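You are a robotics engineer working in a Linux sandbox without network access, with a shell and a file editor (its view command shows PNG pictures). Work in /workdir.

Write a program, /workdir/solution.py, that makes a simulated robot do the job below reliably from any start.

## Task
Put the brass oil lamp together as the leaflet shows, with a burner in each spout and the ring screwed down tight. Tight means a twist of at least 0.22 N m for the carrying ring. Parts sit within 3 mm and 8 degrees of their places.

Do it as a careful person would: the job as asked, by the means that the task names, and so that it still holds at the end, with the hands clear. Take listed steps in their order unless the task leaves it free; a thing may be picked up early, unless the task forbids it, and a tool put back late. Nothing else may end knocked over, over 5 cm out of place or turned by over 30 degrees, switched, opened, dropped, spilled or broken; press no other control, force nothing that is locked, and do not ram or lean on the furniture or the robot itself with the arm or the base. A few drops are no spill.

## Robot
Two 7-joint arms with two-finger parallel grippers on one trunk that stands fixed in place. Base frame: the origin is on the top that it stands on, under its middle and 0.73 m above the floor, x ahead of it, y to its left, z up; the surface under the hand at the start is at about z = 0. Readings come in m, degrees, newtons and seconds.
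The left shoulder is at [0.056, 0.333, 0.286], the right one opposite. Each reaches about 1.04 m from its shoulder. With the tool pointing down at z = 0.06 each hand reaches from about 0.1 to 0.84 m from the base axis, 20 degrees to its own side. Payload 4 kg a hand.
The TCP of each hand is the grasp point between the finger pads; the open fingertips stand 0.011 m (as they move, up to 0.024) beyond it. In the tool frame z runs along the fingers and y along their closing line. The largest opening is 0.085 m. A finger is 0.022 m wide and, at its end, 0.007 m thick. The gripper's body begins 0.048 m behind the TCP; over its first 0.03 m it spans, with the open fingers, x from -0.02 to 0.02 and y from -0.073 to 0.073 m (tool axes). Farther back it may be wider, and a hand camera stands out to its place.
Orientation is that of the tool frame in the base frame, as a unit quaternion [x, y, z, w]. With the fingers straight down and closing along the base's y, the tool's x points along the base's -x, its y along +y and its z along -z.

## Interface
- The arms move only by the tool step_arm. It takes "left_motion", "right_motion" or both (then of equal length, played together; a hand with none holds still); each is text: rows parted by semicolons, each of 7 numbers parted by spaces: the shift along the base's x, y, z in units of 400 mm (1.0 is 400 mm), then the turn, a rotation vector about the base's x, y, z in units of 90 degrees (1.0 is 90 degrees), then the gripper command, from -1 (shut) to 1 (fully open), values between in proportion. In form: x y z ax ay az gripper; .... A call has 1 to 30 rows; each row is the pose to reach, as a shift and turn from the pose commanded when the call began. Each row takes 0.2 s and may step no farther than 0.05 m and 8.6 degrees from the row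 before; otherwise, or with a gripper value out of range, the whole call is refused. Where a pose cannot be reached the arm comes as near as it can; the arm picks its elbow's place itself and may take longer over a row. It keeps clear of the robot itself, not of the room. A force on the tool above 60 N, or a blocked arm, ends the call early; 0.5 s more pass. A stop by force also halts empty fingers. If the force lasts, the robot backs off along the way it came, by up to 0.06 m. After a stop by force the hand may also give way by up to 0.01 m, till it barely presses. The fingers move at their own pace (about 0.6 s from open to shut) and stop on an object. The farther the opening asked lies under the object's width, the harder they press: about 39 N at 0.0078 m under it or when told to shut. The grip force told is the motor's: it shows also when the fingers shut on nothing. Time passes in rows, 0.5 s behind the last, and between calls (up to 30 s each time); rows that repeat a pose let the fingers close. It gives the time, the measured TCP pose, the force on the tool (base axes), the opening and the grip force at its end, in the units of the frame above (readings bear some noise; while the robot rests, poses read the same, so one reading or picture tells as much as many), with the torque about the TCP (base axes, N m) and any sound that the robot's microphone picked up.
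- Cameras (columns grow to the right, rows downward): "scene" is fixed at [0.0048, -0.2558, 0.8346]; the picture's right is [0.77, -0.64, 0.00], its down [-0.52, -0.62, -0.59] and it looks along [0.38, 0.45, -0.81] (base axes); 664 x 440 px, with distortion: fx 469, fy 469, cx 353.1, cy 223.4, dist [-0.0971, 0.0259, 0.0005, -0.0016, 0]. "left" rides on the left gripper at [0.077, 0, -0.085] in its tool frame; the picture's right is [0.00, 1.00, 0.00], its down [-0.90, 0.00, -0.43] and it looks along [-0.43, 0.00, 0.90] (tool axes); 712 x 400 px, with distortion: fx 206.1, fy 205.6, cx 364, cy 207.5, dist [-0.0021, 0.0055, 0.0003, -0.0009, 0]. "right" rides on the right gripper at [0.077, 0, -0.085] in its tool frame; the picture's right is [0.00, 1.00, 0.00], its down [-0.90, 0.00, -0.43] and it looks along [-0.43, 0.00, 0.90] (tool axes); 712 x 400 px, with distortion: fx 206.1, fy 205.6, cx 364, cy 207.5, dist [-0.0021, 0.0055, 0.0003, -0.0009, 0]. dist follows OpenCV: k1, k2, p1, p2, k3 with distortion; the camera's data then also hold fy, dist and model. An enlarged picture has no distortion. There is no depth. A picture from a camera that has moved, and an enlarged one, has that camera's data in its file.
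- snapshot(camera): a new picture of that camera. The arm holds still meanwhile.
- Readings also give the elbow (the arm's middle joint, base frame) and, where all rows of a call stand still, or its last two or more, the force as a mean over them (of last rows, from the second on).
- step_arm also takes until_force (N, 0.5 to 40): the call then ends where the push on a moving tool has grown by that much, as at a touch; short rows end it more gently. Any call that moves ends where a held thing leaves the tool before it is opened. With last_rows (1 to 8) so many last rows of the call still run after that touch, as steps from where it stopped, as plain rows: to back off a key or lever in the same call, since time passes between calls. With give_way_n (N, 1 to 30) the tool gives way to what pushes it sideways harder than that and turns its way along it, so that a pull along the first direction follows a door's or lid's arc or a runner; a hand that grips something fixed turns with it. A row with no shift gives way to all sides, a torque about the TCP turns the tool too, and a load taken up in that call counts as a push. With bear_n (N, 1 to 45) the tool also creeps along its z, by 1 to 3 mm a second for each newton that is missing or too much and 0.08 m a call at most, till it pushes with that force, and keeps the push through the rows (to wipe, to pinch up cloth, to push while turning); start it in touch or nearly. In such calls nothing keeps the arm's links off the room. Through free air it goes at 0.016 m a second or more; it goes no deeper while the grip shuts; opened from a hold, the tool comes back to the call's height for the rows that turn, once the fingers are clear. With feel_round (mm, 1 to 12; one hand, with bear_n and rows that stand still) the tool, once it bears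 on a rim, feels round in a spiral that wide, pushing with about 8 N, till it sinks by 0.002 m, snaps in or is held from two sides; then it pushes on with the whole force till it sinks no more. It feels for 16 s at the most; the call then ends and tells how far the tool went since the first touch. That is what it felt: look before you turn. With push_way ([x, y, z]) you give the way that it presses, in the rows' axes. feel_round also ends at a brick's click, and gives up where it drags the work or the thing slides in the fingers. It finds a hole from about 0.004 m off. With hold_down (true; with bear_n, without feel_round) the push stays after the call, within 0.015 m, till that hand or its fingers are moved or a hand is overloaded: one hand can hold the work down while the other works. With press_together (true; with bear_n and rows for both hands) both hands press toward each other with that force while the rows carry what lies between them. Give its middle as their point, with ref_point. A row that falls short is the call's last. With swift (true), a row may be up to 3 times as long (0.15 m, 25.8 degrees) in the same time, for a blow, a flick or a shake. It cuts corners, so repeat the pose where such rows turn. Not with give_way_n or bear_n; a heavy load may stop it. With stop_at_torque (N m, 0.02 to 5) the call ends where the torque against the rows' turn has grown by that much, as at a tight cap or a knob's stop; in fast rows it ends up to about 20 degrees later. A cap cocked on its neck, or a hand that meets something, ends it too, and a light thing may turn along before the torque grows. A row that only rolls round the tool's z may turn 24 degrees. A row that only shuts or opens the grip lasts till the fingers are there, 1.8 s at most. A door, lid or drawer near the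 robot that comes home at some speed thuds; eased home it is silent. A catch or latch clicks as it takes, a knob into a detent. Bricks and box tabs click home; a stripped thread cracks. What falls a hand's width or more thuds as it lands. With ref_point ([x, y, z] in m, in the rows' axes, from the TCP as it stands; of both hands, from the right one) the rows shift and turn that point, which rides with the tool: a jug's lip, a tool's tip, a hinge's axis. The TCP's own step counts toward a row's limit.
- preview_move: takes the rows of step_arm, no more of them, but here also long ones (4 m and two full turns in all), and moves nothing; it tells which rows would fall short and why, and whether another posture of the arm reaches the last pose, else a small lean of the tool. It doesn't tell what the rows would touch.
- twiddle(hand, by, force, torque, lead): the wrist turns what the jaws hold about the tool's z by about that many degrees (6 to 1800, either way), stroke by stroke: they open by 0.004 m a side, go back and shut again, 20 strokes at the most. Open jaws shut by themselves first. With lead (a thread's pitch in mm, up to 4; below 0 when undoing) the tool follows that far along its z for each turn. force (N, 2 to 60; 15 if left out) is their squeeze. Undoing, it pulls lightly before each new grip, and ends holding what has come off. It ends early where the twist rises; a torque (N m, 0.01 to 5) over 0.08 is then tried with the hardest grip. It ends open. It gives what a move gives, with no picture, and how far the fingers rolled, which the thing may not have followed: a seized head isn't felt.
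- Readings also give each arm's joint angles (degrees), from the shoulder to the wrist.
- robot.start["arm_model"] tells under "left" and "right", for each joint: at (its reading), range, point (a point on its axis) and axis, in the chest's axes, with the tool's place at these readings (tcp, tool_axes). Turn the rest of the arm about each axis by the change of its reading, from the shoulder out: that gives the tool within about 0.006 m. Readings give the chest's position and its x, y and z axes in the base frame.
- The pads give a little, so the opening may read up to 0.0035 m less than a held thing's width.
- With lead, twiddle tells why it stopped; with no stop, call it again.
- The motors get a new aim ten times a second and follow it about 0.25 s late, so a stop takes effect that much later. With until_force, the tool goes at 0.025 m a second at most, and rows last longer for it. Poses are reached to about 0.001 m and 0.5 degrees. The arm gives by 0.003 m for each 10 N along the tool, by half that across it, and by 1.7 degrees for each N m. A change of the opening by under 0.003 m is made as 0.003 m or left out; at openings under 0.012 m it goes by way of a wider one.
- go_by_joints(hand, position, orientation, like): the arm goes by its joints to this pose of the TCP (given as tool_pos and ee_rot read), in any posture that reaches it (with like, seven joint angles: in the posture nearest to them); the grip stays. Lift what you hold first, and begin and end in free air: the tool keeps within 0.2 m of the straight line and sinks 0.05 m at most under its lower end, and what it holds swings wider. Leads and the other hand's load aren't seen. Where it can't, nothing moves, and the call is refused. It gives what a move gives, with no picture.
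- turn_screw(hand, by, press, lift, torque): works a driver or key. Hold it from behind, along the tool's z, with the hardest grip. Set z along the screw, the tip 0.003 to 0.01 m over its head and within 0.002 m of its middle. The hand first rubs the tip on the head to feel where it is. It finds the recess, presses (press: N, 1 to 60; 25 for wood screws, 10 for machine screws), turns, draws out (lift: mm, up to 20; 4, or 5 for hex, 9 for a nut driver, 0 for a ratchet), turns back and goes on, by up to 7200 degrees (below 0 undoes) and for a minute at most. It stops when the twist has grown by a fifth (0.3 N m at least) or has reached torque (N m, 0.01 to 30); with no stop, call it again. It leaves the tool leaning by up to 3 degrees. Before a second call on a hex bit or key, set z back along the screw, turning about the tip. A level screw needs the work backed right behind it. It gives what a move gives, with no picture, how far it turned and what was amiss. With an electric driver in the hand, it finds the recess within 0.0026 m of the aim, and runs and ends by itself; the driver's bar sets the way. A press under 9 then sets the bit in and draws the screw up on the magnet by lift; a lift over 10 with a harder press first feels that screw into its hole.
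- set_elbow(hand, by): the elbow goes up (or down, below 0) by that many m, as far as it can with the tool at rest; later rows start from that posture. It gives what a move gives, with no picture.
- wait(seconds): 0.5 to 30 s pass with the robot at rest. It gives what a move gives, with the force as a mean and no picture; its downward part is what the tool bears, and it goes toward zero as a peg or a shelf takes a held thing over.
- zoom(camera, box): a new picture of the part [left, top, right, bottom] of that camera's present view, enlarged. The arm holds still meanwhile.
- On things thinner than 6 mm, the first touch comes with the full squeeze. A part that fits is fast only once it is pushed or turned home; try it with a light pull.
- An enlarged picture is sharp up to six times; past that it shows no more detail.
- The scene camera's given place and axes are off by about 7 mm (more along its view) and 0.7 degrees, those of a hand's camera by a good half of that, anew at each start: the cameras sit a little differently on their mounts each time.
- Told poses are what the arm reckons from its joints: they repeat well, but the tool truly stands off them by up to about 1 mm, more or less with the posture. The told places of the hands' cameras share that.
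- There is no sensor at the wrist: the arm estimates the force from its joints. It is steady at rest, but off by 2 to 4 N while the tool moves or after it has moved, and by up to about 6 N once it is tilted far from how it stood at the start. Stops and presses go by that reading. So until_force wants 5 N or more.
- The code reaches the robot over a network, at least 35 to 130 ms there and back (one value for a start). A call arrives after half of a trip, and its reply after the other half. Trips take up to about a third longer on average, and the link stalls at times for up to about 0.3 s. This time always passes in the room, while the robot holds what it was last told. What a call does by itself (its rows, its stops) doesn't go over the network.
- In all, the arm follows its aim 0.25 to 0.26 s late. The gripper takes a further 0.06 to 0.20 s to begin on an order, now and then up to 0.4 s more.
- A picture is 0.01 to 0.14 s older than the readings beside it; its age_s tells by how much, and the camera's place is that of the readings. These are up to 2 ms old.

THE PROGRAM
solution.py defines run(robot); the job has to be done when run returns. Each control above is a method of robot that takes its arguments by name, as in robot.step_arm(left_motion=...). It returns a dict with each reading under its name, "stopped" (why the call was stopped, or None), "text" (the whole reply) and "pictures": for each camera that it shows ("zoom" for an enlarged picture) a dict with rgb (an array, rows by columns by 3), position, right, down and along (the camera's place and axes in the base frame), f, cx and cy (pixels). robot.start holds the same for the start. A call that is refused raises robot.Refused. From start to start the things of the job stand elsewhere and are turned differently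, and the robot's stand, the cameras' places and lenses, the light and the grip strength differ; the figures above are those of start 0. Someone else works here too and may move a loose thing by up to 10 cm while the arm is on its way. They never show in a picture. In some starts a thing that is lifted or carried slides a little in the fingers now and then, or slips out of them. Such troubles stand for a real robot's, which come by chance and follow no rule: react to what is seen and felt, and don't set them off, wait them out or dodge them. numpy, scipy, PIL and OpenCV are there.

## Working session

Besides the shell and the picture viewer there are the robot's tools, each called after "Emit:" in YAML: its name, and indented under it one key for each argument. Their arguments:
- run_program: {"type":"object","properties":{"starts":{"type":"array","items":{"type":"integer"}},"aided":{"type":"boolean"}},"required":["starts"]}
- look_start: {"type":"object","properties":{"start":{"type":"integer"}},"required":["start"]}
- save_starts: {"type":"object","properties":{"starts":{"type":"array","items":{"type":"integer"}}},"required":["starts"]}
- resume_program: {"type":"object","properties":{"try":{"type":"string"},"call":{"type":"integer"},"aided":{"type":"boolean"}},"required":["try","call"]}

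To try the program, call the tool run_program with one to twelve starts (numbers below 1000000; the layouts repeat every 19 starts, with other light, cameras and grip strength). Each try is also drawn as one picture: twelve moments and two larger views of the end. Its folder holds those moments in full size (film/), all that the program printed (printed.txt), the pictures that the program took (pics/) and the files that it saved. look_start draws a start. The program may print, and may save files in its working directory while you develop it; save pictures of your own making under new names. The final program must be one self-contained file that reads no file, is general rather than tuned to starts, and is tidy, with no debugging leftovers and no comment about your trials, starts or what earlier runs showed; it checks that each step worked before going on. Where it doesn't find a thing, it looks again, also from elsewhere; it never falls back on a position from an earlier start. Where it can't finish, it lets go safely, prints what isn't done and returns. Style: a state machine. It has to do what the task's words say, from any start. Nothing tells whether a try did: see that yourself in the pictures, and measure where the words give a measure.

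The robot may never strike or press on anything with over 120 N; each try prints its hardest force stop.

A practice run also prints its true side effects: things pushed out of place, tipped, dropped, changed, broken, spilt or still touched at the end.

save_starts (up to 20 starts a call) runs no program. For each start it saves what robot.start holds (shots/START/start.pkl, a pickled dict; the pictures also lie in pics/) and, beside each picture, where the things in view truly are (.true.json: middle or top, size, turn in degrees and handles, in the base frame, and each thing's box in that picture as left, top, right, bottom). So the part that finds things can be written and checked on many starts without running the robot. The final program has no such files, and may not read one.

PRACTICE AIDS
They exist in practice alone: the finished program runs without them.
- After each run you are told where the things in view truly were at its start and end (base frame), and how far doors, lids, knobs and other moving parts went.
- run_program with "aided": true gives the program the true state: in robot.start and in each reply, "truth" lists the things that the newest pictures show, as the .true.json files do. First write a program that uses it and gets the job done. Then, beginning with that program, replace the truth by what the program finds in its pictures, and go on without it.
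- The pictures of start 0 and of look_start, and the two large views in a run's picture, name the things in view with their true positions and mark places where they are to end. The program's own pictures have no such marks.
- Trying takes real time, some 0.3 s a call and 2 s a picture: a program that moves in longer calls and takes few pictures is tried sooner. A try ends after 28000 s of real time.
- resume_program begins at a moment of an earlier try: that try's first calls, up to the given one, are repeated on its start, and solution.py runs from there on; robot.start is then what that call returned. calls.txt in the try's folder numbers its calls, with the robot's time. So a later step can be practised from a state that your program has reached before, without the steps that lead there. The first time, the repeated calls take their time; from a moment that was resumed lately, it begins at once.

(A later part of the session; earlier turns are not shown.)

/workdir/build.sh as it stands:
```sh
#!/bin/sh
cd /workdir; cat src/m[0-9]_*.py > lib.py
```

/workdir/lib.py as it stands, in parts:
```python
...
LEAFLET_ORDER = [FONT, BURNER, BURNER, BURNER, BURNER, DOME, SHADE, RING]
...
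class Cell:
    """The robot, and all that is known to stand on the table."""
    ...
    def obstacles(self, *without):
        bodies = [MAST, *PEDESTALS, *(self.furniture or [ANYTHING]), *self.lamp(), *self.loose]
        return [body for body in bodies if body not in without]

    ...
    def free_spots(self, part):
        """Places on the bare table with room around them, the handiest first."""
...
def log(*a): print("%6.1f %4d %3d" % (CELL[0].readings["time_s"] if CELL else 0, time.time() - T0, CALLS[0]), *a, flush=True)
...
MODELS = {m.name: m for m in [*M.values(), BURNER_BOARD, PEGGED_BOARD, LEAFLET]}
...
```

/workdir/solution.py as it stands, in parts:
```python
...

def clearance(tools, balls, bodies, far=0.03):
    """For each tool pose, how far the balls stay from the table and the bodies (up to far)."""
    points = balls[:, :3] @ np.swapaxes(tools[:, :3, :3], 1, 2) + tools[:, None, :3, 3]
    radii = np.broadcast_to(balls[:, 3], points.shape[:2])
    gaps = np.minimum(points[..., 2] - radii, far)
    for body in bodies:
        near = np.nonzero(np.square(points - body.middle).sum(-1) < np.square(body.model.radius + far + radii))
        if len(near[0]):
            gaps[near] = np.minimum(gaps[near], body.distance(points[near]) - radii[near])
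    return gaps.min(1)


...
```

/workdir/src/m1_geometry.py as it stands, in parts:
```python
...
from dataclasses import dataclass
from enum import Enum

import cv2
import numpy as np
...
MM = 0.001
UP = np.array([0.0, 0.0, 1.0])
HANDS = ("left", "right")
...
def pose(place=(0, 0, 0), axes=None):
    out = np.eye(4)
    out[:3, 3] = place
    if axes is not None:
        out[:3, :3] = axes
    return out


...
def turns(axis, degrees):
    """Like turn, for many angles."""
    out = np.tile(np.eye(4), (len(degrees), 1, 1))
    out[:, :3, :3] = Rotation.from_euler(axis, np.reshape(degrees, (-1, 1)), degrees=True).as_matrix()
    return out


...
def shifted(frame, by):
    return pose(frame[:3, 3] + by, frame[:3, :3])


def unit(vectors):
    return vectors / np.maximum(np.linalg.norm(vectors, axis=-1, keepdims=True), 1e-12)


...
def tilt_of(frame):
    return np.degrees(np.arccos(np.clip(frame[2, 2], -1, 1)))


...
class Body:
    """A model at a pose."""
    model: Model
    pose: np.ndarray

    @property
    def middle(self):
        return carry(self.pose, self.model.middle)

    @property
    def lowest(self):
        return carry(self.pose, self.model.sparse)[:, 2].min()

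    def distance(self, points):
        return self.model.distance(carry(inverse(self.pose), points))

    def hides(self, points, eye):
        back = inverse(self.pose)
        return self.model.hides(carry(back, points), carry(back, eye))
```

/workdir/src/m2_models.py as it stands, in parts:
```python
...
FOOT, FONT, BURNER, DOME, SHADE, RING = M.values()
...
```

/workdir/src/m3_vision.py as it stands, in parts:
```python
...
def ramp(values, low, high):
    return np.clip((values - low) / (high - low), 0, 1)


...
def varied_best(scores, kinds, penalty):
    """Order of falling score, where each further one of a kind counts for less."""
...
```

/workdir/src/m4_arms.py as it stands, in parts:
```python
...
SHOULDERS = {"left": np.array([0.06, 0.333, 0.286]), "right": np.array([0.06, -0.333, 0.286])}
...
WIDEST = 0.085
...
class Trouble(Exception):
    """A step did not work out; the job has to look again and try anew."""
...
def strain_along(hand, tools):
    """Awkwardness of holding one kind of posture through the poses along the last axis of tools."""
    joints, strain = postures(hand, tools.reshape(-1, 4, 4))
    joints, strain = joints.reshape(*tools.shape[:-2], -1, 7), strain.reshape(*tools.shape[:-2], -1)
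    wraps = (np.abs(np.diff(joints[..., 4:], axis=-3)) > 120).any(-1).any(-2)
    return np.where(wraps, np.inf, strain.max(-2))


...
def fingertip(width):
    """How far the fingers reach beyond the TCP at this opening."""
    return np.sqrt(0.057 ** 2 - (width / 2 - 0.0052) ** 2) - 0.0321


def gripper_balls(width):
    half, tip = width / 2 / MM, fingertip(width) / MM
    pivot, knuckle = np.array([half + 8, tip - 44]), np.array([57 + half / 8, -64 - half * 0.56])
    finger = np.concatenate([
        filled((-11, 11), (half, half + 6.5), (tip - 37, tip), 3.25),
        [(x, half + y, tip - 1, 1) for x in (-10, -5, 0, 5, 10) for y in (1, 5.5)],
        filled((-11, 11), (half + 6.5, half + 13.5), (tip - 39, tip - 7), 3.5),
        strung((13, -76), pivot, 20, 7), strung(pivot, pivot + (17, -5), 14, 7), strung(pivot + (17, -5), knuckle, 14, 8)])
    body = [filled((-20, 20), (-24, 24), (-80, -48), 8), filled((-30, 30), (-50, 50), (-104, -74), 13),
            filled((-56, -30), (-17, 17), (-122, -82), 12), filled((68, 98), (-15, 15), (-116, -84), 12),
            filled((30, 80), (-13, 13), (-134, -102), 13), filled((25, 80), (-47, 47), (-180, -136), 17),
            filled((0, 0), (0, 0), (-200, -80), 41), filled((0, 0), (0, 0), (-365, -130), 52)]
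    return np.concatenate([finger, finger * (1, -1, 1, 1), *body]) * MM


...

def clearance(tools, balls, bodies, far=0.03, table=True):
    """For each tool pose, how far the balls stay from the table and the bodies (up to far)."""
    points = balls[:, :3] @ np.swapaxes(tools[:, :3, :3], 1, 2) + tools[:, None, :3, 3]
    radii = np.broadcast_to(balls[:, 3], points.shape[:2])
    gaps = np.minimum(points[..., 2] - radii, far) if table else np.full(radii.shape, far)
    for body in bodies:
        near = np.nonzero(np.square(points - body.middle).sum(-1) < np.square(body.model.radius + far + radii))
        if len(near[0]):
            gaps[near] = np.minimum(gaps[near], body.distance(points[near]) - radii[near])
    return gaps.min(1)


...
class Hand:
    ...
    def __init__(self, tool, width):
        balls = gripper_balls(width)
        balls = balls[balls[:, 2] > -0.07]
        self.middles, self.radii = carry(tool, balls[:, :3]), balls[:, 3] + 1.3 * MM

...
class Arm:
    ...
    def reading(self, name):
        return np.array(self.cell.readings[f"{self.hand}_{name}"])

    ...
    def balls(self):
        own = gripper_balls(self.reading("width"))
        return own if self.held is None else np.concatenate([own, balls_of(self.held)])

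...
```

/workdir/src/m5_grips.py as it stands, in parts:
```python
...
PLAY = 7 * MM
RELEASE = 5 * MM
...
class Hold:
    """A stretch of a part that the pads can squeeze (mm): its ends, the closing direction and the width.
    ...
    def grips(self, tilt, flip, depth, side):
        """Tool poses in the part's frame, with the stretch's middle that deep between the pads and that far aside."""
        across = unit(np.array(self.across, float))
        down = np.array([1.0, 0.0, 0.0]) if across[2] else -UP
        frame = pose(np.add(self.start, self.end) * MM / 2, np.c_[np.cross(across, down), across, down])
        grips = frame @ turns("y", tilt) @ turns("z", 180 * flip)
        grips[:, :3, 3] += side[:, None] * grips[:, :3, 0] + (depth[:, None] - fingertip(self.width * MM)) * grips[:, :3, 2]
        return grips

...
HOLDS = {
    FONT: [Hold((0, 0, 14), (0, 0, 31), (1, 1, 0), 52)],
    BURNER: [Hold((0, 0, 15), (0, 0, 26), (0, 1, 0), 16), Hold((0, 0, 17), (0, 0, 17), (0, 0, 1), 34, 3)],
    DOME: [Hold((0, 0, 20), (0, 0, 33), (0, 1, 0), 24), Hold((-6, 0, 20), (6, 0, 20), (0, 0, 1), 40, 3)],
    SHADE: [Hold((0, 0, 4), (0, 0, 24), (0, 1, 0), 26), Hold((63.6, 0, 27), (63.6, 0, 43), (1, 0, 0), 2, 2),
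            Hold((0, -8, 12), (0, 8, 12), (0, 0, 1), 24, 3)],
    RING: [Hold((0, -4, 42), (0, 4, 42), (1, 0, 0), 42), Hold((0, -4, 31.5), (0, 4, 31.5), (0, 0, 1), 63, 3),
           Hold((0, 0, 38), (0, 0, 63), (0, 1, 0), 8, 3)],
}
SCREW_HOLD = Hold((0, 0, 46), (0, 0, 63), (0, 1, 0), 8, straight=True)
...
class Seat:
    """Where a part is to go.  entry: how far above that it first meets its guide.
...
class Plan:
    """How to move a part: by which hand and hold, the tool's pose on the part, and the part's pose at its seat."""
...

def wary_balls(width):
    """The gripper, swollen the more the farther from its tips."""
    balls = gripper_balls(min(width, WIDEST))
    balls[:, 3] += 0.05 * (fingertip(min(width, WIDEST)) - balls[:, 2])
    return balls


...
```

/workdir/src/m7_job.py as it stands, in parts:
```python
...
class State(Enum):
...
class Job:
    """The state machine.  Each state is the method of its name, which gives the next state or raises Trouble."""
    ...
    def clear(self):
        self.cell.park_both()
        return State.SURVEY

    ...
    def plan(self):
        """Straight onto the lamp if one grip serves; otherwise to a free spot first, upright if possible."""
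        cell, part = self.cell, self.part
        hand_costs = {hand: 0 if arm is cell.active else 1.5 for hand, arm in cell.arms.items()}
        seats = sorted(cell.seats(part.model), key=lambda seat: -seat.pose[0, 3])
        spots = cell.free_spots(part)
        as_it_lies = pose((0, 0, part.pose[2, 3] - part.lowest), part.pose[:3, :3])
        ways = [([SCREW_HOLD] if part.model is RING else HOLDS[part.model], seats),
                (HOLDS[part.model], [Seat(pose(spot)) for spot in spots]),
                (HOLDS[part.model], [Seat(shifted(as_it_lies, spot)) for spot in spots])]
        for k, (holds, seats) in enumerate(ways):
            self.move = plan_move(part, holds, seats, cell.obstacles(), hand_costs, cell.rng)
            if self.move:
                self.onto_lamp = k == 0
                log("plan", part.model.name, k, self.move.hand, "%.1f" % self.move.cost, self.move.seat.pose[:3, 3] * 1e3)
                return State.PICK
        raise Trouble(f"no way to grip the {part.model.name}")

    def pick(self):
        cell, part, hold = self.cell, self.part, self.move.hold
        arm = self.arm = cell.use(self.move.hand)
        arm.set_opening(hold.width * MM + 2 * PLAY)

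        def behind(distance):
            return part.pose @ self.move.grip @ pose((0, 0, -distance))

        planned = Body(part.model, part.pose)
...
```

```bash
cd /workdir && python3 - <<'E'
s=open('src/m5_grips.py').read()
a=s.index('def wary_balls(')
s=s[:a]+'''def wary_balls(width, rough):
    """The gripper, swollen the more the farther from its tips.  With rough, only its outermost corners."""
    width = min(width, WIDEST)
    balls = gripper_balls(width)
    balls[:, 3] += 0.05 * (fingertip(width) - balls[:, 2])
    if not rough:
        return balls
    ways = unit(np.array([(x, y, z) for x in (-1, 1) for y in (-1, 1) for z in (-1, 0.5, 1.2, 5)]))
    tips = (balls[:, 3] < 2 * MM) & (np.abs(balls[:, 0]) > 9 * MM)
    return balls[np.union1d((ways @ balls[:, :3].T + balls[:, 3]).argmax(1), np.flatnonzero(tips))]


class GripSearch:
    """Random search for a grip by one hold that suits both the part's present place and its seat.

    A candidate is a row of tilt, flip, depth, side, the spin at the part and the spin at the seat.
    """

    def __init__(self, part, hold, seat, others, hand_costs):
        self.part, self.hold, self.seat, self.hand_costs = part, hold, seat, hand_costs
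        self.others = [body for body in others if body is not part]

    def poses(self, rows):
        """The grips before and after their spin, and the part at its seat."""
        def spins(angles, folds):
            return turns("z", np.round(angles * folds / 360) * 360 / folds if folds else angles)

        bare = self.hold.grips(*rows[:, :4].T)
        seats = pose(self.seat.pose[:3, 3]) @ spins(rows[:, 5], self.seat.folds) @ pose(axes=self.seat.pose[:3, :3])
        return bare, spins(rows[:, 4], self.part.model.folds) @ bare, seats

    def gaps(self, picks, places, rough):
        """How near the gripper comes to anything, at the part and at the seat."""
        def gap(tools, play, bodies):
            return clearance(tools, wary_balls(self.hold.width * MM + 2 * play, rough), bodies, 6 * MM)

        at_part = [gap(picks, PLAY, self.others), gap(picks, 0, self.others), gap(picks, RELEASE, [self.part])]
        at_seat = [gap(places, 0, self.others)]
        if not rough:
            backs = [pose((0, 0, -back)) for back in (0, 0.025, 0.06)]
            at_part += [gap(picks @ back, PLAY, [*self.others, self.part]) for back in backs[1:]]
            at_seat += [gap(places @ back, RELEASE, self.others) for back in backs]
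            at_seat += [gap(pose(UP * rise) @ places, 0, self.others) for rise in np.arange(0.02, self.seat.entry + 0.03, 0.025)]
        return np.array([np.min(at_part, axis=0), np.min(at_seat, axis=0)])

    def costs(self, rows, rough):
        """Cost of each candidate for each hand."""
        bare, grips, seats = self.poses(rows)
        ends = np.array([self.part.pose @ grips, seats @ grips])
        leans, covered = np.degrees(np.arccos(np.clip(-ends[:, :, 2, 2], -1, 1))), self.hold.covered(bare)
        gaps = self.gaps(*ends, rough)
        costs = (self.hold.cost + 8 * (1 - covered) ** 2 + 60 * ramp(covered, 0.33, 0) + (rows[:, 3] / 0.011) ** 2
                 + 1.5 * ramp(-ends[1, :, 2, 0], 0.3, 0.9) + (np.square(leans / 60) + 30 * ramp(leans, 72, 100)).sum(0)
                 + (5 * ramp(gaps, 5 * MM, 0) ** 2 + 30 * np.sqrt(np.maximum(1 - gaps / MM, 0))).sum(0))
        if rough:
            return costs[None]
        return np.array([costs + self.hand_costs[hand] + np.minimum(strain_along(hand, ends[:, :, None]).min(-1), 30).sum(0)
                         + 8 * ramp(-np.sign(SHOULDERS[hand][1]) * ends[:, :, 1, 3], 0.1, 0.35).sum(0) for hand in HANDS])

    def evolve(self, rows, keeps, rough, rng):
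        """Keeps the best of several kinds and varies them, a few times over; gives rows and costs, the best first."""
        steps = [0, 0, 3 * MM, 0, 25, 50] if self.hold.straight else [10, 0, 3 * MM, 3 * MM, 25, 50]
        costs = self.costs(rows, rough).min(0)
        for keep, spread in zip(keeps, np.geomspace(1, 0.3, len(keeps))):
            kinds = np.c_[rows[:, 0] // 45, rows[:, 1], rows[:, 4:] % 360 // 90]
            order = varied_best(-costs, kinds, 4)[:keep]
            young = np.repeat(rows[order], 6, axis=0)
            young += rng.normal(size=young.shape) * (rng.random(young.shape) < 0.5) * spread * steps
            rows, costs = np.concatenate([rows[order], young]), np.r_[costs[order], self.costs(young, rough).min(0)]
        order = varied_best(-costs, np.c_[rows[:, 1], rows[:, [0, 4, 5]] % 360 // (15, 45, 45)], 4)
        return rows[order], costs[order]

    def best(self, limit, rng):
        """The best plan, if it costs less than the limit."""
        rows = rng.uniform([-180, 0, 0, -0.01, 0, 0], [180, 2, 0.02, 0.01, 360, 360], (4000, 6))
        rows[:, 1] //= 1
        rows[:, [0, 3]] *= not self.hold.straight
        rows, costs = self.evolve(rows, (200, 200, 200, 200, 200), True, rng)
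        if costs[0] > limit + 3:
            return None
        rows, costs = self.evolve(rows[:200], (24, 18, 12, 8, 5), False, rng)
        _, (grip,), (seat,) = self.poses(rows[:1])
        hand = HANDS[self.costs(rows[:1], False).argmin()]
        log("   grip", self.part.model.name, self.hold.width, "cost %.1f" % costs[0], hand, "gap", self.gaps((self.part.pose @ grip)[None], (seat @ grip)[None], False).ravel() * 1e3, np.round(rows[0] * [1, 1, 1e3, 1e3, 1, 1]), "cover %.2f" % self.hold.covered(self.poses(rows[:1])[0])[0])
        return Plan(costs[0], hand, self.hold, grip, Seat(seat, self.seat.entry, self.seat.folds)) if costs[0] < limit else None


def plan_move(part, holds, seats, others, hand_costs, limit, rng):
    """A cheap way to bring the part to one of the seats, or None if all cost more than the limit."""
    best = None
    for hold in holds:
        for seat in seats:
            if best is None or best.cost > hold.cost + 9:
                best = GripSearch(part, hold, seat, others, hand_costs).best(best.cost if best else limit, rng) or best
    return best
'''
s=s.replace("Hold((0, -4, 31.5), (0, 4, 31.5), (0, 0, 1), 63, 3),\n           Hold((0, 0, 38), (0, 0, 63), (0, 1, 0), 8, 3)],","Hold((0, -4, 31.5), (0, 4, 31.5), (0, 0, 1), 63, 3),\n           Hold((0, 0, 6), (0, 0, 19), (1, 0, 0), 19, 3), Hold((0, 0, 46), (0, 0, 63), (0, 1, 0), 8, 3)],")
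open('src/m5_grips.py','w').write(s)
s=open('src/m7_job.py').read()
a=s.index('        spots = cell.free_spots(part)');b=s.index('    def pick(self)')
s=s[:a]+'''        spots = cell.free_spots(part)
        as_it_lies = shifted(part.pose, -np.r_[part.middle[:2], part.lowest])
        ways = [([SCREW_HOLD] if part.model is RING else HOLDS[part.model], seats),
                (HOLDS[part.model], [Seat(pose(spot)) for spot in spots]),
                (HOLDS[part.model], [Seat(shifted(as_it_lies, spot)) for spot in spots])]
        self.move, limit = None, 24
        for k, (holds, seats) in enumerate(ways):
            detour = 8 if k < 2 or part.model is RING else 0
            move = plan_move(part, holds, seats, cell.obstacles(), hand_costs, limit - (detour + 10 * part.shifts if self.move else 0), cell.rng)
            if move:
                self.move, self.onto_lamp, limit = move, k == 0, move.cost
                if limit < 13:
                    break
        if self.move is None:
            raise Trouble(f"no way to grip the {part.model.name}")
        log("plan", part.model.name, self.onto_lamp, self.move.hand, "%.1f" % self.move.cost, self.move.seat.pose[:3, 3] * 1e3, round(tilt_of(self.move.seat.pose)))
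        return State.PICK

'''+s[b:]
s=s.replace("            detour = 8 if k < 2 or part.model is RING else 0\n","").replace("limit - (detour + 10 * part.shifts if self.move else 0)","limit - 8 * bool(self.move)")
open('src/m7_job.py','w').write(s)
s=open('src/m4_arms.py').read()
s=s.replace("def clearance(tools, balls, bodies, far=0.03, table=True):","def clearance(tools, balls, bodies, far=0.03):").replace(" if table else np.full(radii.shape, far)","")
s=s.replace('''    for body in bodies:
        near = np.nonzero(''','''    box = np.array([points.min((0, 1)), points.max((0, 1))]) + np.array([[-1], [1]]) * (far + balls[:, 3].max())
    for body in bodies:
        if np.linalg.norm(body.middle - body.middle.clip(*box)) > body.model.radius:
            continue
        near = np.nonzero(''')
s=s.replace("def gripper_balls(width):","@cache\ndef gripper_balls(width):").replace("""    return np.concatenate([finger, finger * (1, -1, 1, 1), *body]) * MM""","""    return np.concatenate([finger, finger * (1, -1, 1, 1), *body]) * MM""")
s=s.replace('gripper_balls(self.reading("width"))','gripper_balls(self.width)').replace('self.reading("width")','self.width').replace('''    @property
    def load(self):''','''    @property
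    def width(self):
        return float(self.reading("width"))

    @property
    def load(self):''')
open('src/m4_arms.py','w').write(s)
s=open('src/m5_grips.py').read()
s=s.replace("    balls = gripper_balls(width)\n","    balls = gripper_balls(width).copy()\n")
open('src/m5_grips.py','w').write(s)
s=open('src/m1_geometry.py').read()
s=s.replace("from enum import Enum\n","from enum import Enum\nfrom functools import cache\n")
open('src/m1_geometry.py','w').write(s)
E
./build.sh; cat > tplan.py <<'E'
from dev import *
import time,sys,lib
out=[];lib.log=lambda *a:out.append(' '.join(map(str,a)))
for run in sys.argv[1:]:
    V=load(run);bodies=[Body(MODELS[n],T) for n,T in max(V,key=lambda v:len(v['bodies']))['bodies'] if n in MODELS]
    class R: start={}
    c=Cell(R);c.furniture=bodies[:3];c.foot=bodies[3];c.loose=bodies[4:]
    j=Job(R);j.cell=c;print(run)
    for m in LEAFLET_ORDER:
        j.part=[b for b in c.loose if b.model is m][0];t=time.time();tilt=round(tilt_of(j.part.pose));out.clear();txt=[]
        try:
          for n in range(4):
            j.plan();txt.append([l for l in out if 'cost %.1f'%j.move.cost in l][-1].split('grip')[1]+' -> %s'%('lamp' if j.onto_lamp else 'table %d'%tilt_of(j.move.seat.pose)))
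            j.part.pose=j.move.seat.pose;c.active=c.arms[j.move.hand]
            if j.onto_lamp: break
        except Trouble as e: txt.append(str(e));j.part.pose=c.seats(m)[0].pose
        c.loose.remove(j.part);c.mounted.append(j.part)
        if tilt>10 or len(txt)>1 or j.move.cost>5: print('  tilt',tilt,'%.1fs'%(time.time()-t),'\n        '.join(txt))
E
python3 tplan.py 017_start0 017_start3 > /tmp/f1.txt 2>&1 & python3 tplan.py 017_start4 017_start16 > /tmp/f2.txt 2>&1; wait; cat /tmp/f1.txt /tmp/f2.txt
```

```text
017_start0
  tilt 85 5.5s  ring 42 cost 9.9 right gap [1.19 6.  ] [ 57.   0.   0. -10.  62. 150.] cover 0.35 -> table 0
         ring 8 cost 1.6 right gap [3.69 6.  ] [  0.   1.  12.   0.  36. 268.] cover 1.00 -> lamp
017_start3
  tilt 156 46.2s  burner 16 cost 2.2 left gap [3.8  4.76] [-151.    0.    3.    2.  128.  116.] cover 0.60 -> table 156
         burner 16 cost 1.6 left gap [4.16 4.16] [148.   0.   3.  -1. 309. -15.] cover 0.63 -> table 156
         burner 16 cost 1.7 left gap [4.16 4.16] [139.   0.   3.  -8. 308. -23.] cover 0.70 -> table 156
         burner 16 cost 1.7 left gap [3.91 3.91] [-143.    1.    4.   -8.  132.   41.] cover 0.73 -> table 156
  tilt 163 20.6s  burner 16 cost 3.7 right gap [4.06 5.19] [174.   0.   2.   5. 369. 346.] cover 0.53 -> table 163
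         burner 16 cost 1.3 right gap [4.09 4.38] [164.   0.   3.   2.  15. 321.] cover 0.64 -> table 163
         burner 16 cost 1.3 right gap [4.05 4.06] [-162.    1.    4.   -2.  190.  278.] cover 0.68 -> table 163
         burner 16 cost 1.3 right gap [3.97 4.36] [-162.    1.    3.   -1.  191.   -2.] cover 0.65 -> table 163
  tilt 106 1.6s  dome 24 cost 1.6 left gap [4.58 6.  ] [-57.   1.   6.   1. 291. 318.] cover 1.00 -> lamp
  tilt 78 2.4s  ring 42 cost 4.3 right gap [3.31 6.  ] [-37.   1.   3.  -8.  14. 346.] cover 0.69 -> table 0
         ring 8 cost 1.1 right gap [3.69 6.  ] [  0.   0.  12.   0.  92. 206.] cover 1.00 -> lamp
017_start4
  tilt 82 2.0s  shade holder 2 cost 4.7 right gap [4.27 6.  ] [-33.   1.   7.   1. 341.  89.] cover 0.87 -> lamp
  tilt 96 9.1s  ring 19 cost 10.9 right gap [1.33 1.99] [ 66.   0.   2.  -0. 209. 209.] cover 0.50 -> table 0
         ring 8 cost 0.4 right gap [3.69 6.  ] [  0.   0.  11.   0.  57. 206.] cover 1.00 -> lamp
017_start16
  tilt 1 4.1s  ring 42 cost 1.7 right gap [4.35 6.  ] [-50.   1.   5.  -0. 117. 313.] cover 0.94 -> table 0
         ring 8 cost 0.3 right gap [3.69 6.  ] [  0.   0.  12.   0. 241.  88.] cover 1.00 -> lamp
```

```bash
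cd /workdir; ls; wc -l src/*.py
```

```text
build.sh
bundle.py
dev.py
lib.py
mont.py
pics
rect.py
runs
shapefit.py
shots
solution.py
src
start0
tab.py
tplan.py
tsearch.py
vw.py
    23 src/e1.py
    27 src/e2.py
    14 src/e3.py
    35 src/e4.py
    18 src/e5.py
    29 src/e6.py
    36 src/e7.py
    25 src/e8.py
    31 src/e9.py
   101 src/exp_base.py
   282 src/m1_geometry.py
    64 src/m2_models.py
   363 src/m3_vision.py
   372 src/m4_arms.py
   166 src/m5_grips.py
   223 src/m6_cell.py
   203 src/m7_job.py
    55 src/m9_dev.py
     4 src/main_dev.py
  2071 total
```

```bash
cd /workdir; cat src/m1_geometry.py src/m2_models.py
```

```text
"""Assembles the brass oil lamp: font, four burners, dome, shade holder, carrying ring.

Every part has a small solid model.  The models are matched to enlarged pictures of the hand
cameras to find the parts, and they serve to plan grips and paths that touch nothing else.
The job itself is the state machine at the end of this file.
"""
from dataclasses import dataclass
from enum import Enum
from functools import cache

import cv2
import numpy as np
from scipy import ndimage
from scipy.spatial.transform import Rotation

MM = 0.001
UP = np.array([0.0, 0.0, 1.0])
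HANDS = ("left", "right")


# ---------------------------------------------------------------- poses

def pose(place=(0, 0, 0), axes=None):
    out = np.eye(4)
    out[:3, 3] = place
    if axes is not None:
        out[:3, :3] = axes
    return out


def turn(axis, degrees):
    """Pose that turns about 'x', 'y' or 'z'."""
    return pose(axes=Rotation.from_euler(axis, degrees, degrees=True).as_matrix())


def turns(axis, degrees):
    """Like turn, for many angles."""
    out = np.tile(np.eye(4), (len(degrees), 1, 1))
    out[:, :3, :3] = Rotation.from_euler(axis, np.reshape(degrees, (-1, 1)), degrees=True).as_matrix()
    return out


def twist(step):
    """Pose of a small step: three shifts, then a rotation vector."""
    return pose(step[:3], Rotation.from_rotvec(step[3:]).as_matrix())


def step_of(frame):
    return np.r_[frame[:3, 3], Rotation.from_matrix(frame[:3, :3]).as_rotvec()]


def inverse(frame):
    return pose(-frame[:3, :3].T @ frame[:3, 3], frame[:3, :3].T)


def carry(frame, points):
    return np.asarray(points) @ frame[:3, :3].T + frame[:3, 3]


def shifted(frame, by):
    return pose(frame[:3, 3] + by, frame[:3, :3])


def unit(vectors):
    return vectors / np.maximum(np.linalg.norm(vectors, axis=-1, keepdims=True), 1e-12)


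def apart(a, b):
    """Distance in m and angle in degrees between two poses."""
    angle = Rotation.from_matrix(a[:3, :3] @ b[:3, :3].T).magnitude()
    return np.linalg.norm(a[:3, 3] - b[:3, 3]), np.degrees(angle)


def tilt_of(frame):
    return np.degrees(np.arccos(np.clip(frame[2, 2], -1, 1)))


def yaw_of(frame):
    return np.degrees(np.arctan2(frame[1, 0], frame[0, 0]))


def least_turn(a, b):
    """Rotation matrix that takes direction a to direction b the shortest way."""
    return Rotation.align_vectors([b], [a])[0].as_matrix()


def adjoint(frame):
    """Takes a small step given in the frame to the same step in its parent frame."""
    axes = frame[:3, :3]
    return np.block([[axes, np.cross(frame[:3, 3], axes.T).T], [np.zeros((3, 3)), axes]])


# ---------------------------------------------------------------- solids

class Solid:
    """A flat outline (mm, anticlockwise), spun about z or, with half, drawn out along y."""

    def __init__(self, outline, half=None, frame=None, seen=True):
        self.outline = np.array(outline, float) * MM
        self.half = None if half is None else half * MM
        self.frame = np.eye(4) if frame is None else frame
        self.back = inverse(self.frame)
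        self.seen = seen
        low, high = self.outline.min(0), self.outline.max(0)
        if half is None:
            self.box = np.array([[-high[0], -high[0], low[1]], [high[0], high[0], high[1]]])
        else:
            self.box = np.array([[low[0], -self.half, low[1]], [high[0], self.half, high[1]]])
        self.cell = max(0.15 * MM, np.sqrt(np.prod(high - low) / 3e5))
        self.corner = low - 2 * self.cell
        self.table = self._tabulate(np.ceil((high - low) / self.cell).astype(int) + 5)

    def _sides(self):
        sides = zip(self.outline, np.roll(self.outline, -1, 0))
        return [(a, b) for a, b in sides if self.half is not None or a[0] > 0 or b[0] > 0]

    def _tabulate(self, shape):
        grid = self.corner + np.moveaxis(np.indices(shape), 0, -1) * self.cell
        if self.half is None:
            grid[..., 0] = np.abs(grid[..., 0])
        nearest, inside = np.full(shape, np.inf), np.zeros(shape, bool)
        for a, b in self._sides():
            along = np.clip((grid - a) @ (b - a) / ((b - a) @ (b - a)), 0, 1)
            nearest = np.minimum(nearest, np.linalg.norm(grid - a - along[..., None] * (b - a), axis=-1))
            if a[1] != b[1]:
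                crossing = a[0] + (grid[..., 1] - a[1]) * (b[0] - a[0]) / (b[1] - a[1])
                inside ^= ((a[1] > grid[..., 1]) != (b[1] > grid[..., 1])) & (grid[..., 0] < crossing)
        return np.where(inside, -nearest, nearest)

    def own_distance(self, points):
        """Signed distance of points given in the solid's own frame."""
        x, y, z = points[..., 0], points[..., 1], points[..., 2]
        u = ((np.hypot(x, y) if self.half is None else x) - self.corner[0]) / self.cell
        v = (z - self.corner[1]) / self.cell
        i = np.clip(u, 0, self.table.shape[0] - 1)
        j = np.clip(v, 0, self.table.shape[1] - 1)
        flat = self.table[(i + 0.5).astype(int), (j + 0.5).astype(int)]
        flat = np.where(flat > 0, np.hypot(flat, np.hypot(u - i, v - j) * self.cell), flat)
        if self.half is None:
            return flat
        side = np.abs(y) - self.half
        return np.where((flat > 0) & (side > 0), np.hypot(flat, side), np.maximum(flat, side))

    def distance(self, points):
        return self.own_distance(carry(self.back, points))

    def hides(self, points, eye):
        """Which points lie inside or, seen from the eye, behind this solid."""
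        points, eye = carry(self.back, points), carry(self.back, eye)
        rays = eye - points
        rays[rays == 0] = 1e-12
        cuts = (self.box[:, None] - points) / rays
        first, last = np.maximum(cuts.min(0).max(1), 0), np.minimum(cuts.max(0).min(1), 1)
        near = np.flatnonzero(first < last)
        steps = first[near, None] + (last - first)[near, None] * np.linspace(0, 1, 32) ** 1.5
        hidden = np.zeros(len(points), bool)
        walked = points[near, None] + steps[..., None] * rays[near, None]
        hidden[near] = (self.own_distance(walked) < -0.25 * MM).any(1)
        return hidden

    def pieces(self):
        """Sets of points whose convex hulls make up the solid."""
        if self.half is not None:
            return [carry(self.frame, [(x, y, z) for x, z in self.outline for y in (-self.half, self.half)])]
        angles = np.linspace(0, 2 * np.pi, 24, endpoint=False)
        return [carry(self.frame, [(r * np.cos(a), r * np.sin(a), z) for r, z in side for a in angles])
                for side in self._sides()]

    def skin(self, gap):
        """Points all over the surface."""
        points = self.edges(gap)[:, 0]
        if self.half is None:
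            return points
        lines = [np.linspace(low, high, int((high - low) / gap) + 2) for low, high in self.box.T]
        grid = np.stack(np.meshgrid(*lines), -1).reshape(-1, 3)
        depth = self.own_distance(grid)
        return np.concatenate([points, carry(self.frame, grid[(depth <= 0.1 * MM) & (depth > -gap / 2)])])

    def edges(self, gap):
        """Samples of all possible edges: point, tangent and the normals of the faces on both sides."""
        ends = np.roll(self.outline, -1, 0)
        normals = unit((ends - self.outline)[:, ::-1] * [1, -1])
        found = []
        for a, b, before, normal in zip(self.outline, ends, np.roll(normals, 1, 0), normals):
            count = max(1, round(np.linalg.norm(b - a) / gap))
            line = a + (np.arange(count)[:, None] + 0.5) / count * (b - a)
            make = self._spun_edges if self.half is None else self._drawn_edges
            found += make(a, line, unit(b - a), before, normal, gap)
        found = np.concatenate([np.stack(np.broadcast_arrays(*f), -2).reshape(-1, 4, 3) for f in found])
        found = found @ self.frame[:3, :3].T
        found[:, 0] += self.frame[:3, 3]
        return found

    @staticmethod
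    def _spun_edges(corner, line, way, before, normal, gap):
        if line[:, 0].max() == 0:
            return []
        count = max(24, round(2 * np.pi * max(corner[0], line[-1, 0]) / gap))
        angles, half = np.arange(count) * 2 * np.pi / count, np.pi / count

        def spin(flat, at):
            r, z = np.moveaxis(np.asarray(flat), -1, 0)[..., None]
            return np.stack(np.broadcast_arrays(r * np.cos(at), r * np.sin(at), z), -1)

        found = [(spin(line, angles), spin(way, angles), spin(normal, angles - half), spin(normal, angles + half))]
        if corner[0] > 0:
            found.append((spin(corner, angles), spin((1, 0), angles + np.pi / 2),
                          spin(before, angles), spin(normal, angles)))
        return found

    def _drawn_edges(self, corner, line, way, before, normal, gap):
        across = np.array([0.0, 1.0, 0.0])
        count = max(1, round(2 * self.half / gap))
        depths = ((np.arange(count)[:, None] + 0.5) / count * 2 - 1) * self.half
        corner, line, way, before, normal = (np.insert(f, 1, 0, axis=-1) for f in (corner, line, way, before, normal))
        return [(corner + depths * across, across, before, normal)] + [
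            (line + side * self.half * across, way, normal, side * across) for side in (-1, 1)]


def block(x, y, z, frame=None, seen=True):
    """Box between the given bounds (mm)."""
    middle = pose((0, (y[0] + y[1]) / 2 * MM, 0))
    return Solid([(x[0], z[0]), (x[1], z[0]), (x[1], z[1]), (x[0], z[1])], abs(y[1] - y[0]) / 2,
                 middle if frame is None else frame @ middle, seen)


def bar(start, end, radius, frame=None, seen=True):
    """Round bar between two points (mm)."""
    way = np.subtract(end, start, dtype=float)
    length = np.linalg.norm(way)
    own = pose(np.multiply(start, MM), least_turn(UP, way))
    return Solid([(0, 0), (radius, 0), (radius, length), (0, length)], None,
                 own if frame is None else frame @ own, seen)


class Model:
    """A rigid thing made of solids.  folds: how often it repeats about its z (0: it is round)."""

    def __init__(self, name, solids, folds=1, gap=0.8 * MM, stuff="brass", stands=False, beside=None):
        self.name, self.solids, self.folds, self.stuff, self.stands = name, solids, folds, stuff, stands
        self.beside = beside
        edges = np.concatenate([solid.edges(gap) for solid in solids if solid.seen])
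        self.edges = edges[self.distance(edges[:, 0]) > -0.3 * MM]
        skin = np.concatenate([solid.skin(2 * gap) for solid in solids if solid.seen])
        skin = skin[self.distance(skin) > -0.3 * MM]
        self.sparse = skin[thinned(skin, 5 * gap)]
        corners = np.concatenate([piece for solid in solids for piece in solid.pieces()])
        self.middle = (corners.min(0) + corners.max(0)) / 2
        self.radius = np.linalg.norm(corners - self.middle, axis=1).max()

    def distance(self, points):
        return np.min([solid.distance(points) for solid in self.solids], axis=0)

    def hides(self, points, eye):
        return np.any([solid.hides(points, eye) for solid in self.solids], axis=0)


def thinned(points, cell):
    """Indices of one point for each cell of a grid."""
    return np.unique(np.floor(points / cell).astype(int), axis=0, return_index=True)[1]


@dataclass(eq=False)
class Body:
    """A model at a pose."""
    model: Model
    pose: np.ndarray

    @property
    def middle(self):
        return carry(self.pose, self.model.middle)

    @property
    def lowest(self):
        return carry(self.pose, self.model.sparse)[:, 2].min()

    def distance(self, points):
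        return self.model.distance(carry(inverse(self.pose), points))

    def hides(self, points, eye):
        back = inverse(self.pose)
        return self.model.hides(carry(back, points), carry(back, eye))


# ---------------------------------------------------------------- the things of the job (mm)

QUARTERS = [turn("z", 90 * k) for k in range(4)]
HALVES = QUARTERS[::2]

SHAPES = dict(
    foot=[(0, 0), (62, 0), (62, 5), (52, 6), (47, 16), (18, 31), (10, 41), (15, 44.5), (9, 50), (17, 68), (10, 88), (16, 93), (16, 100), (4, 100), (4, 207), (3.8, 207.3), (3.8, 220.5), (3.2, 222), (0, 222)],
    font=[(4.5, 0), (14.5, 0), (15, 3), (26, 12.7), (26, 31.4), (23.8, 37), (19, 40.5), (22, 43), (22, 46), (4.5, 46)],
    arm=[(24, 11), (47.5, 13.4), (59, 17.7), (59, 28), (24, 28)],
    spout=[(0, 15), (4.5, 15), (9.5, 20.5), (9.5, 34), (6, 34), (5, 32.5), (5, 22), (0, 22)],
    burner=[(0, 0), (2.7, 0), (4.5, 2.6), (4.5, 10), (8, 10), (8, 12.3), (7, 13), (7, 23.6), (8, 24.6), (8, 26.3), (2.8, 28), (0, 28)],
    dome=[(4.5, 0), (23, 0), (23, 1.5), (18.3, 9.6), (8, 15), (12, 20), (12, 33), (8, 37), (11, 40), (4.5, 40)],
    hub=[(4.5, 0), (13, 0), (13, 2.5), (12, 3.5), (12, 19), (13, 20), (13, 24), (4.5, 24)],
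    shield=[(0, 1), (16, 8.2), (24, 27), (24, 45), (10, 42), (0, 48), (-10, 42), (-24, 45), (-24, 27), (-16, 8.2)],
    socket=[(4.2, 0), (11, 0), (11, 4), (9, 6), (9, 19), (4.6, 23.4), (0, 24), (0, 16), (4.2, 16)],
    loop=[(13, -4), (21, -4), (21, 4), (13, 4)],
    branch=[(10, 12), (30, 7), (46.4, 17.6), (63.5, 17.6)],
    fontx=[(5, 66.5)], shadex=[(0.8, 63.6), (2.5, 0)], ringx=[(42, 0)],
)


def build(s):
    path = [(x, 0, z) for x, z in s["branch"]]
    return dict(
        foot=Model("foot", [Solid(s["foot"])], 0, stands=True),
        font=Model("font", [Solid(s["font"])] + [Solid(s["arm"], s["fontx"][0][0], q) for q in QUARTERS]
                   + [Solid(s["spout"], None, q @ pose((s["fontx"][0][1] * MM, 0, 0))) for q in QUARTERS], 4),
        burner=Model("burner", [Solid(s["burner"]), bar((0, 0, 27.5), (0, 0, 34), 2.7, seen=False)], 0, 0.5 * MM),
        dome=Model("dome", [Solid(s["dome"])], 0),
        shade=Model("shade holder", [Solid(s["hub"])]
                    + [Solid(s["shield"], s["shadex"][0][0], h @ pose((s["shadex"][0][1] * MM, 0, 0)) @ turn("z", 90)) for h in HALVES]
                    + [bar(a, b, s["shadex"][1][0], h) for h in HALVES for a, b in zip(path, path[1:])], 2),
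        ring=Model("ring", [Solid(s["socket"]), Solid(s["loop"], None, pose((0, 0, s["ringx"][0][0] * MM)) @ turn("x", 90))], 2))



M = build(SHAPES)
FOOT, FONT, BURNER, DOME, SHADE, RING = M.values()

# Each part's height on the foot (a burner's: on the font), and how far it slides on to get there, in m.
ROD_TOP, SPOUT_REACH = 0.222, 0.0665
STACK = {part: (height, ROD_TOP - height) for part, height in ((FONT, 0.1), (DOME, 0.146), (SHADE, 0.186), (RING, 0.21))}
STACK[BURNER] = (0.024, 0.01)


def board(name, pegs):
    return Model(name, [block((-125, 125), (-80, 80), (0, 16))]
                 + [bar((x, y, 15), (x, y, 26), 3.2, seen=False) for x, y in pegs], 2, 3 * MM, "wood", True)


BURNER_BOARD = board("burner board", [(60, 0), (-70, -50)])
PEGGED_BOARD = board("pegged board", [(85, 0), (-30, 0)])
LEAFLET = Model("leaflet", [Solid([(-96, 0), (-93, 0), (55, 263), (52, 265)], 210),
                            Solid([(-90, 0), (96, 0), (96, 4), (54, 255)], 208, seen=False)], 1, 4 * MM, "paper", True,
                beside=np.array([(-110, y, 0) for y in range(-210, 211, 35)]
                                + [(-96 + 0.56 * z, y, z) for y in (-228, 228) for z in range(0, 160, 30)]) * MM)
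MAST = Body(Model("mast", [bar((0, 0, 0), (0, 0, 100), 52), block((-40, 35), (-100, 100), (70, 130)),
                           bar((0, 0, 0), (0, 0, 900), 30)], gap=20 * MM), np.eye(4))
PEDESTALS = [Body(Model("arm", [bar((0, 0, 0), (0, 0, 220), 49), bar((0, 0, 180), (0, 0, 335), 75)], gap=20 * MM),
                  pose((0.06, y, 0))) for y in (-0.33, 0.33)]
ANYTHING = Body(Model("anything", [block((100, 800), (-600, 600), (0, 270))], gap=50 * MM), np.eye(4))
ROOM = Model("room", [bar((0, 0, -300), (0, 0, 0), 170)], gap=50 * MM)
```

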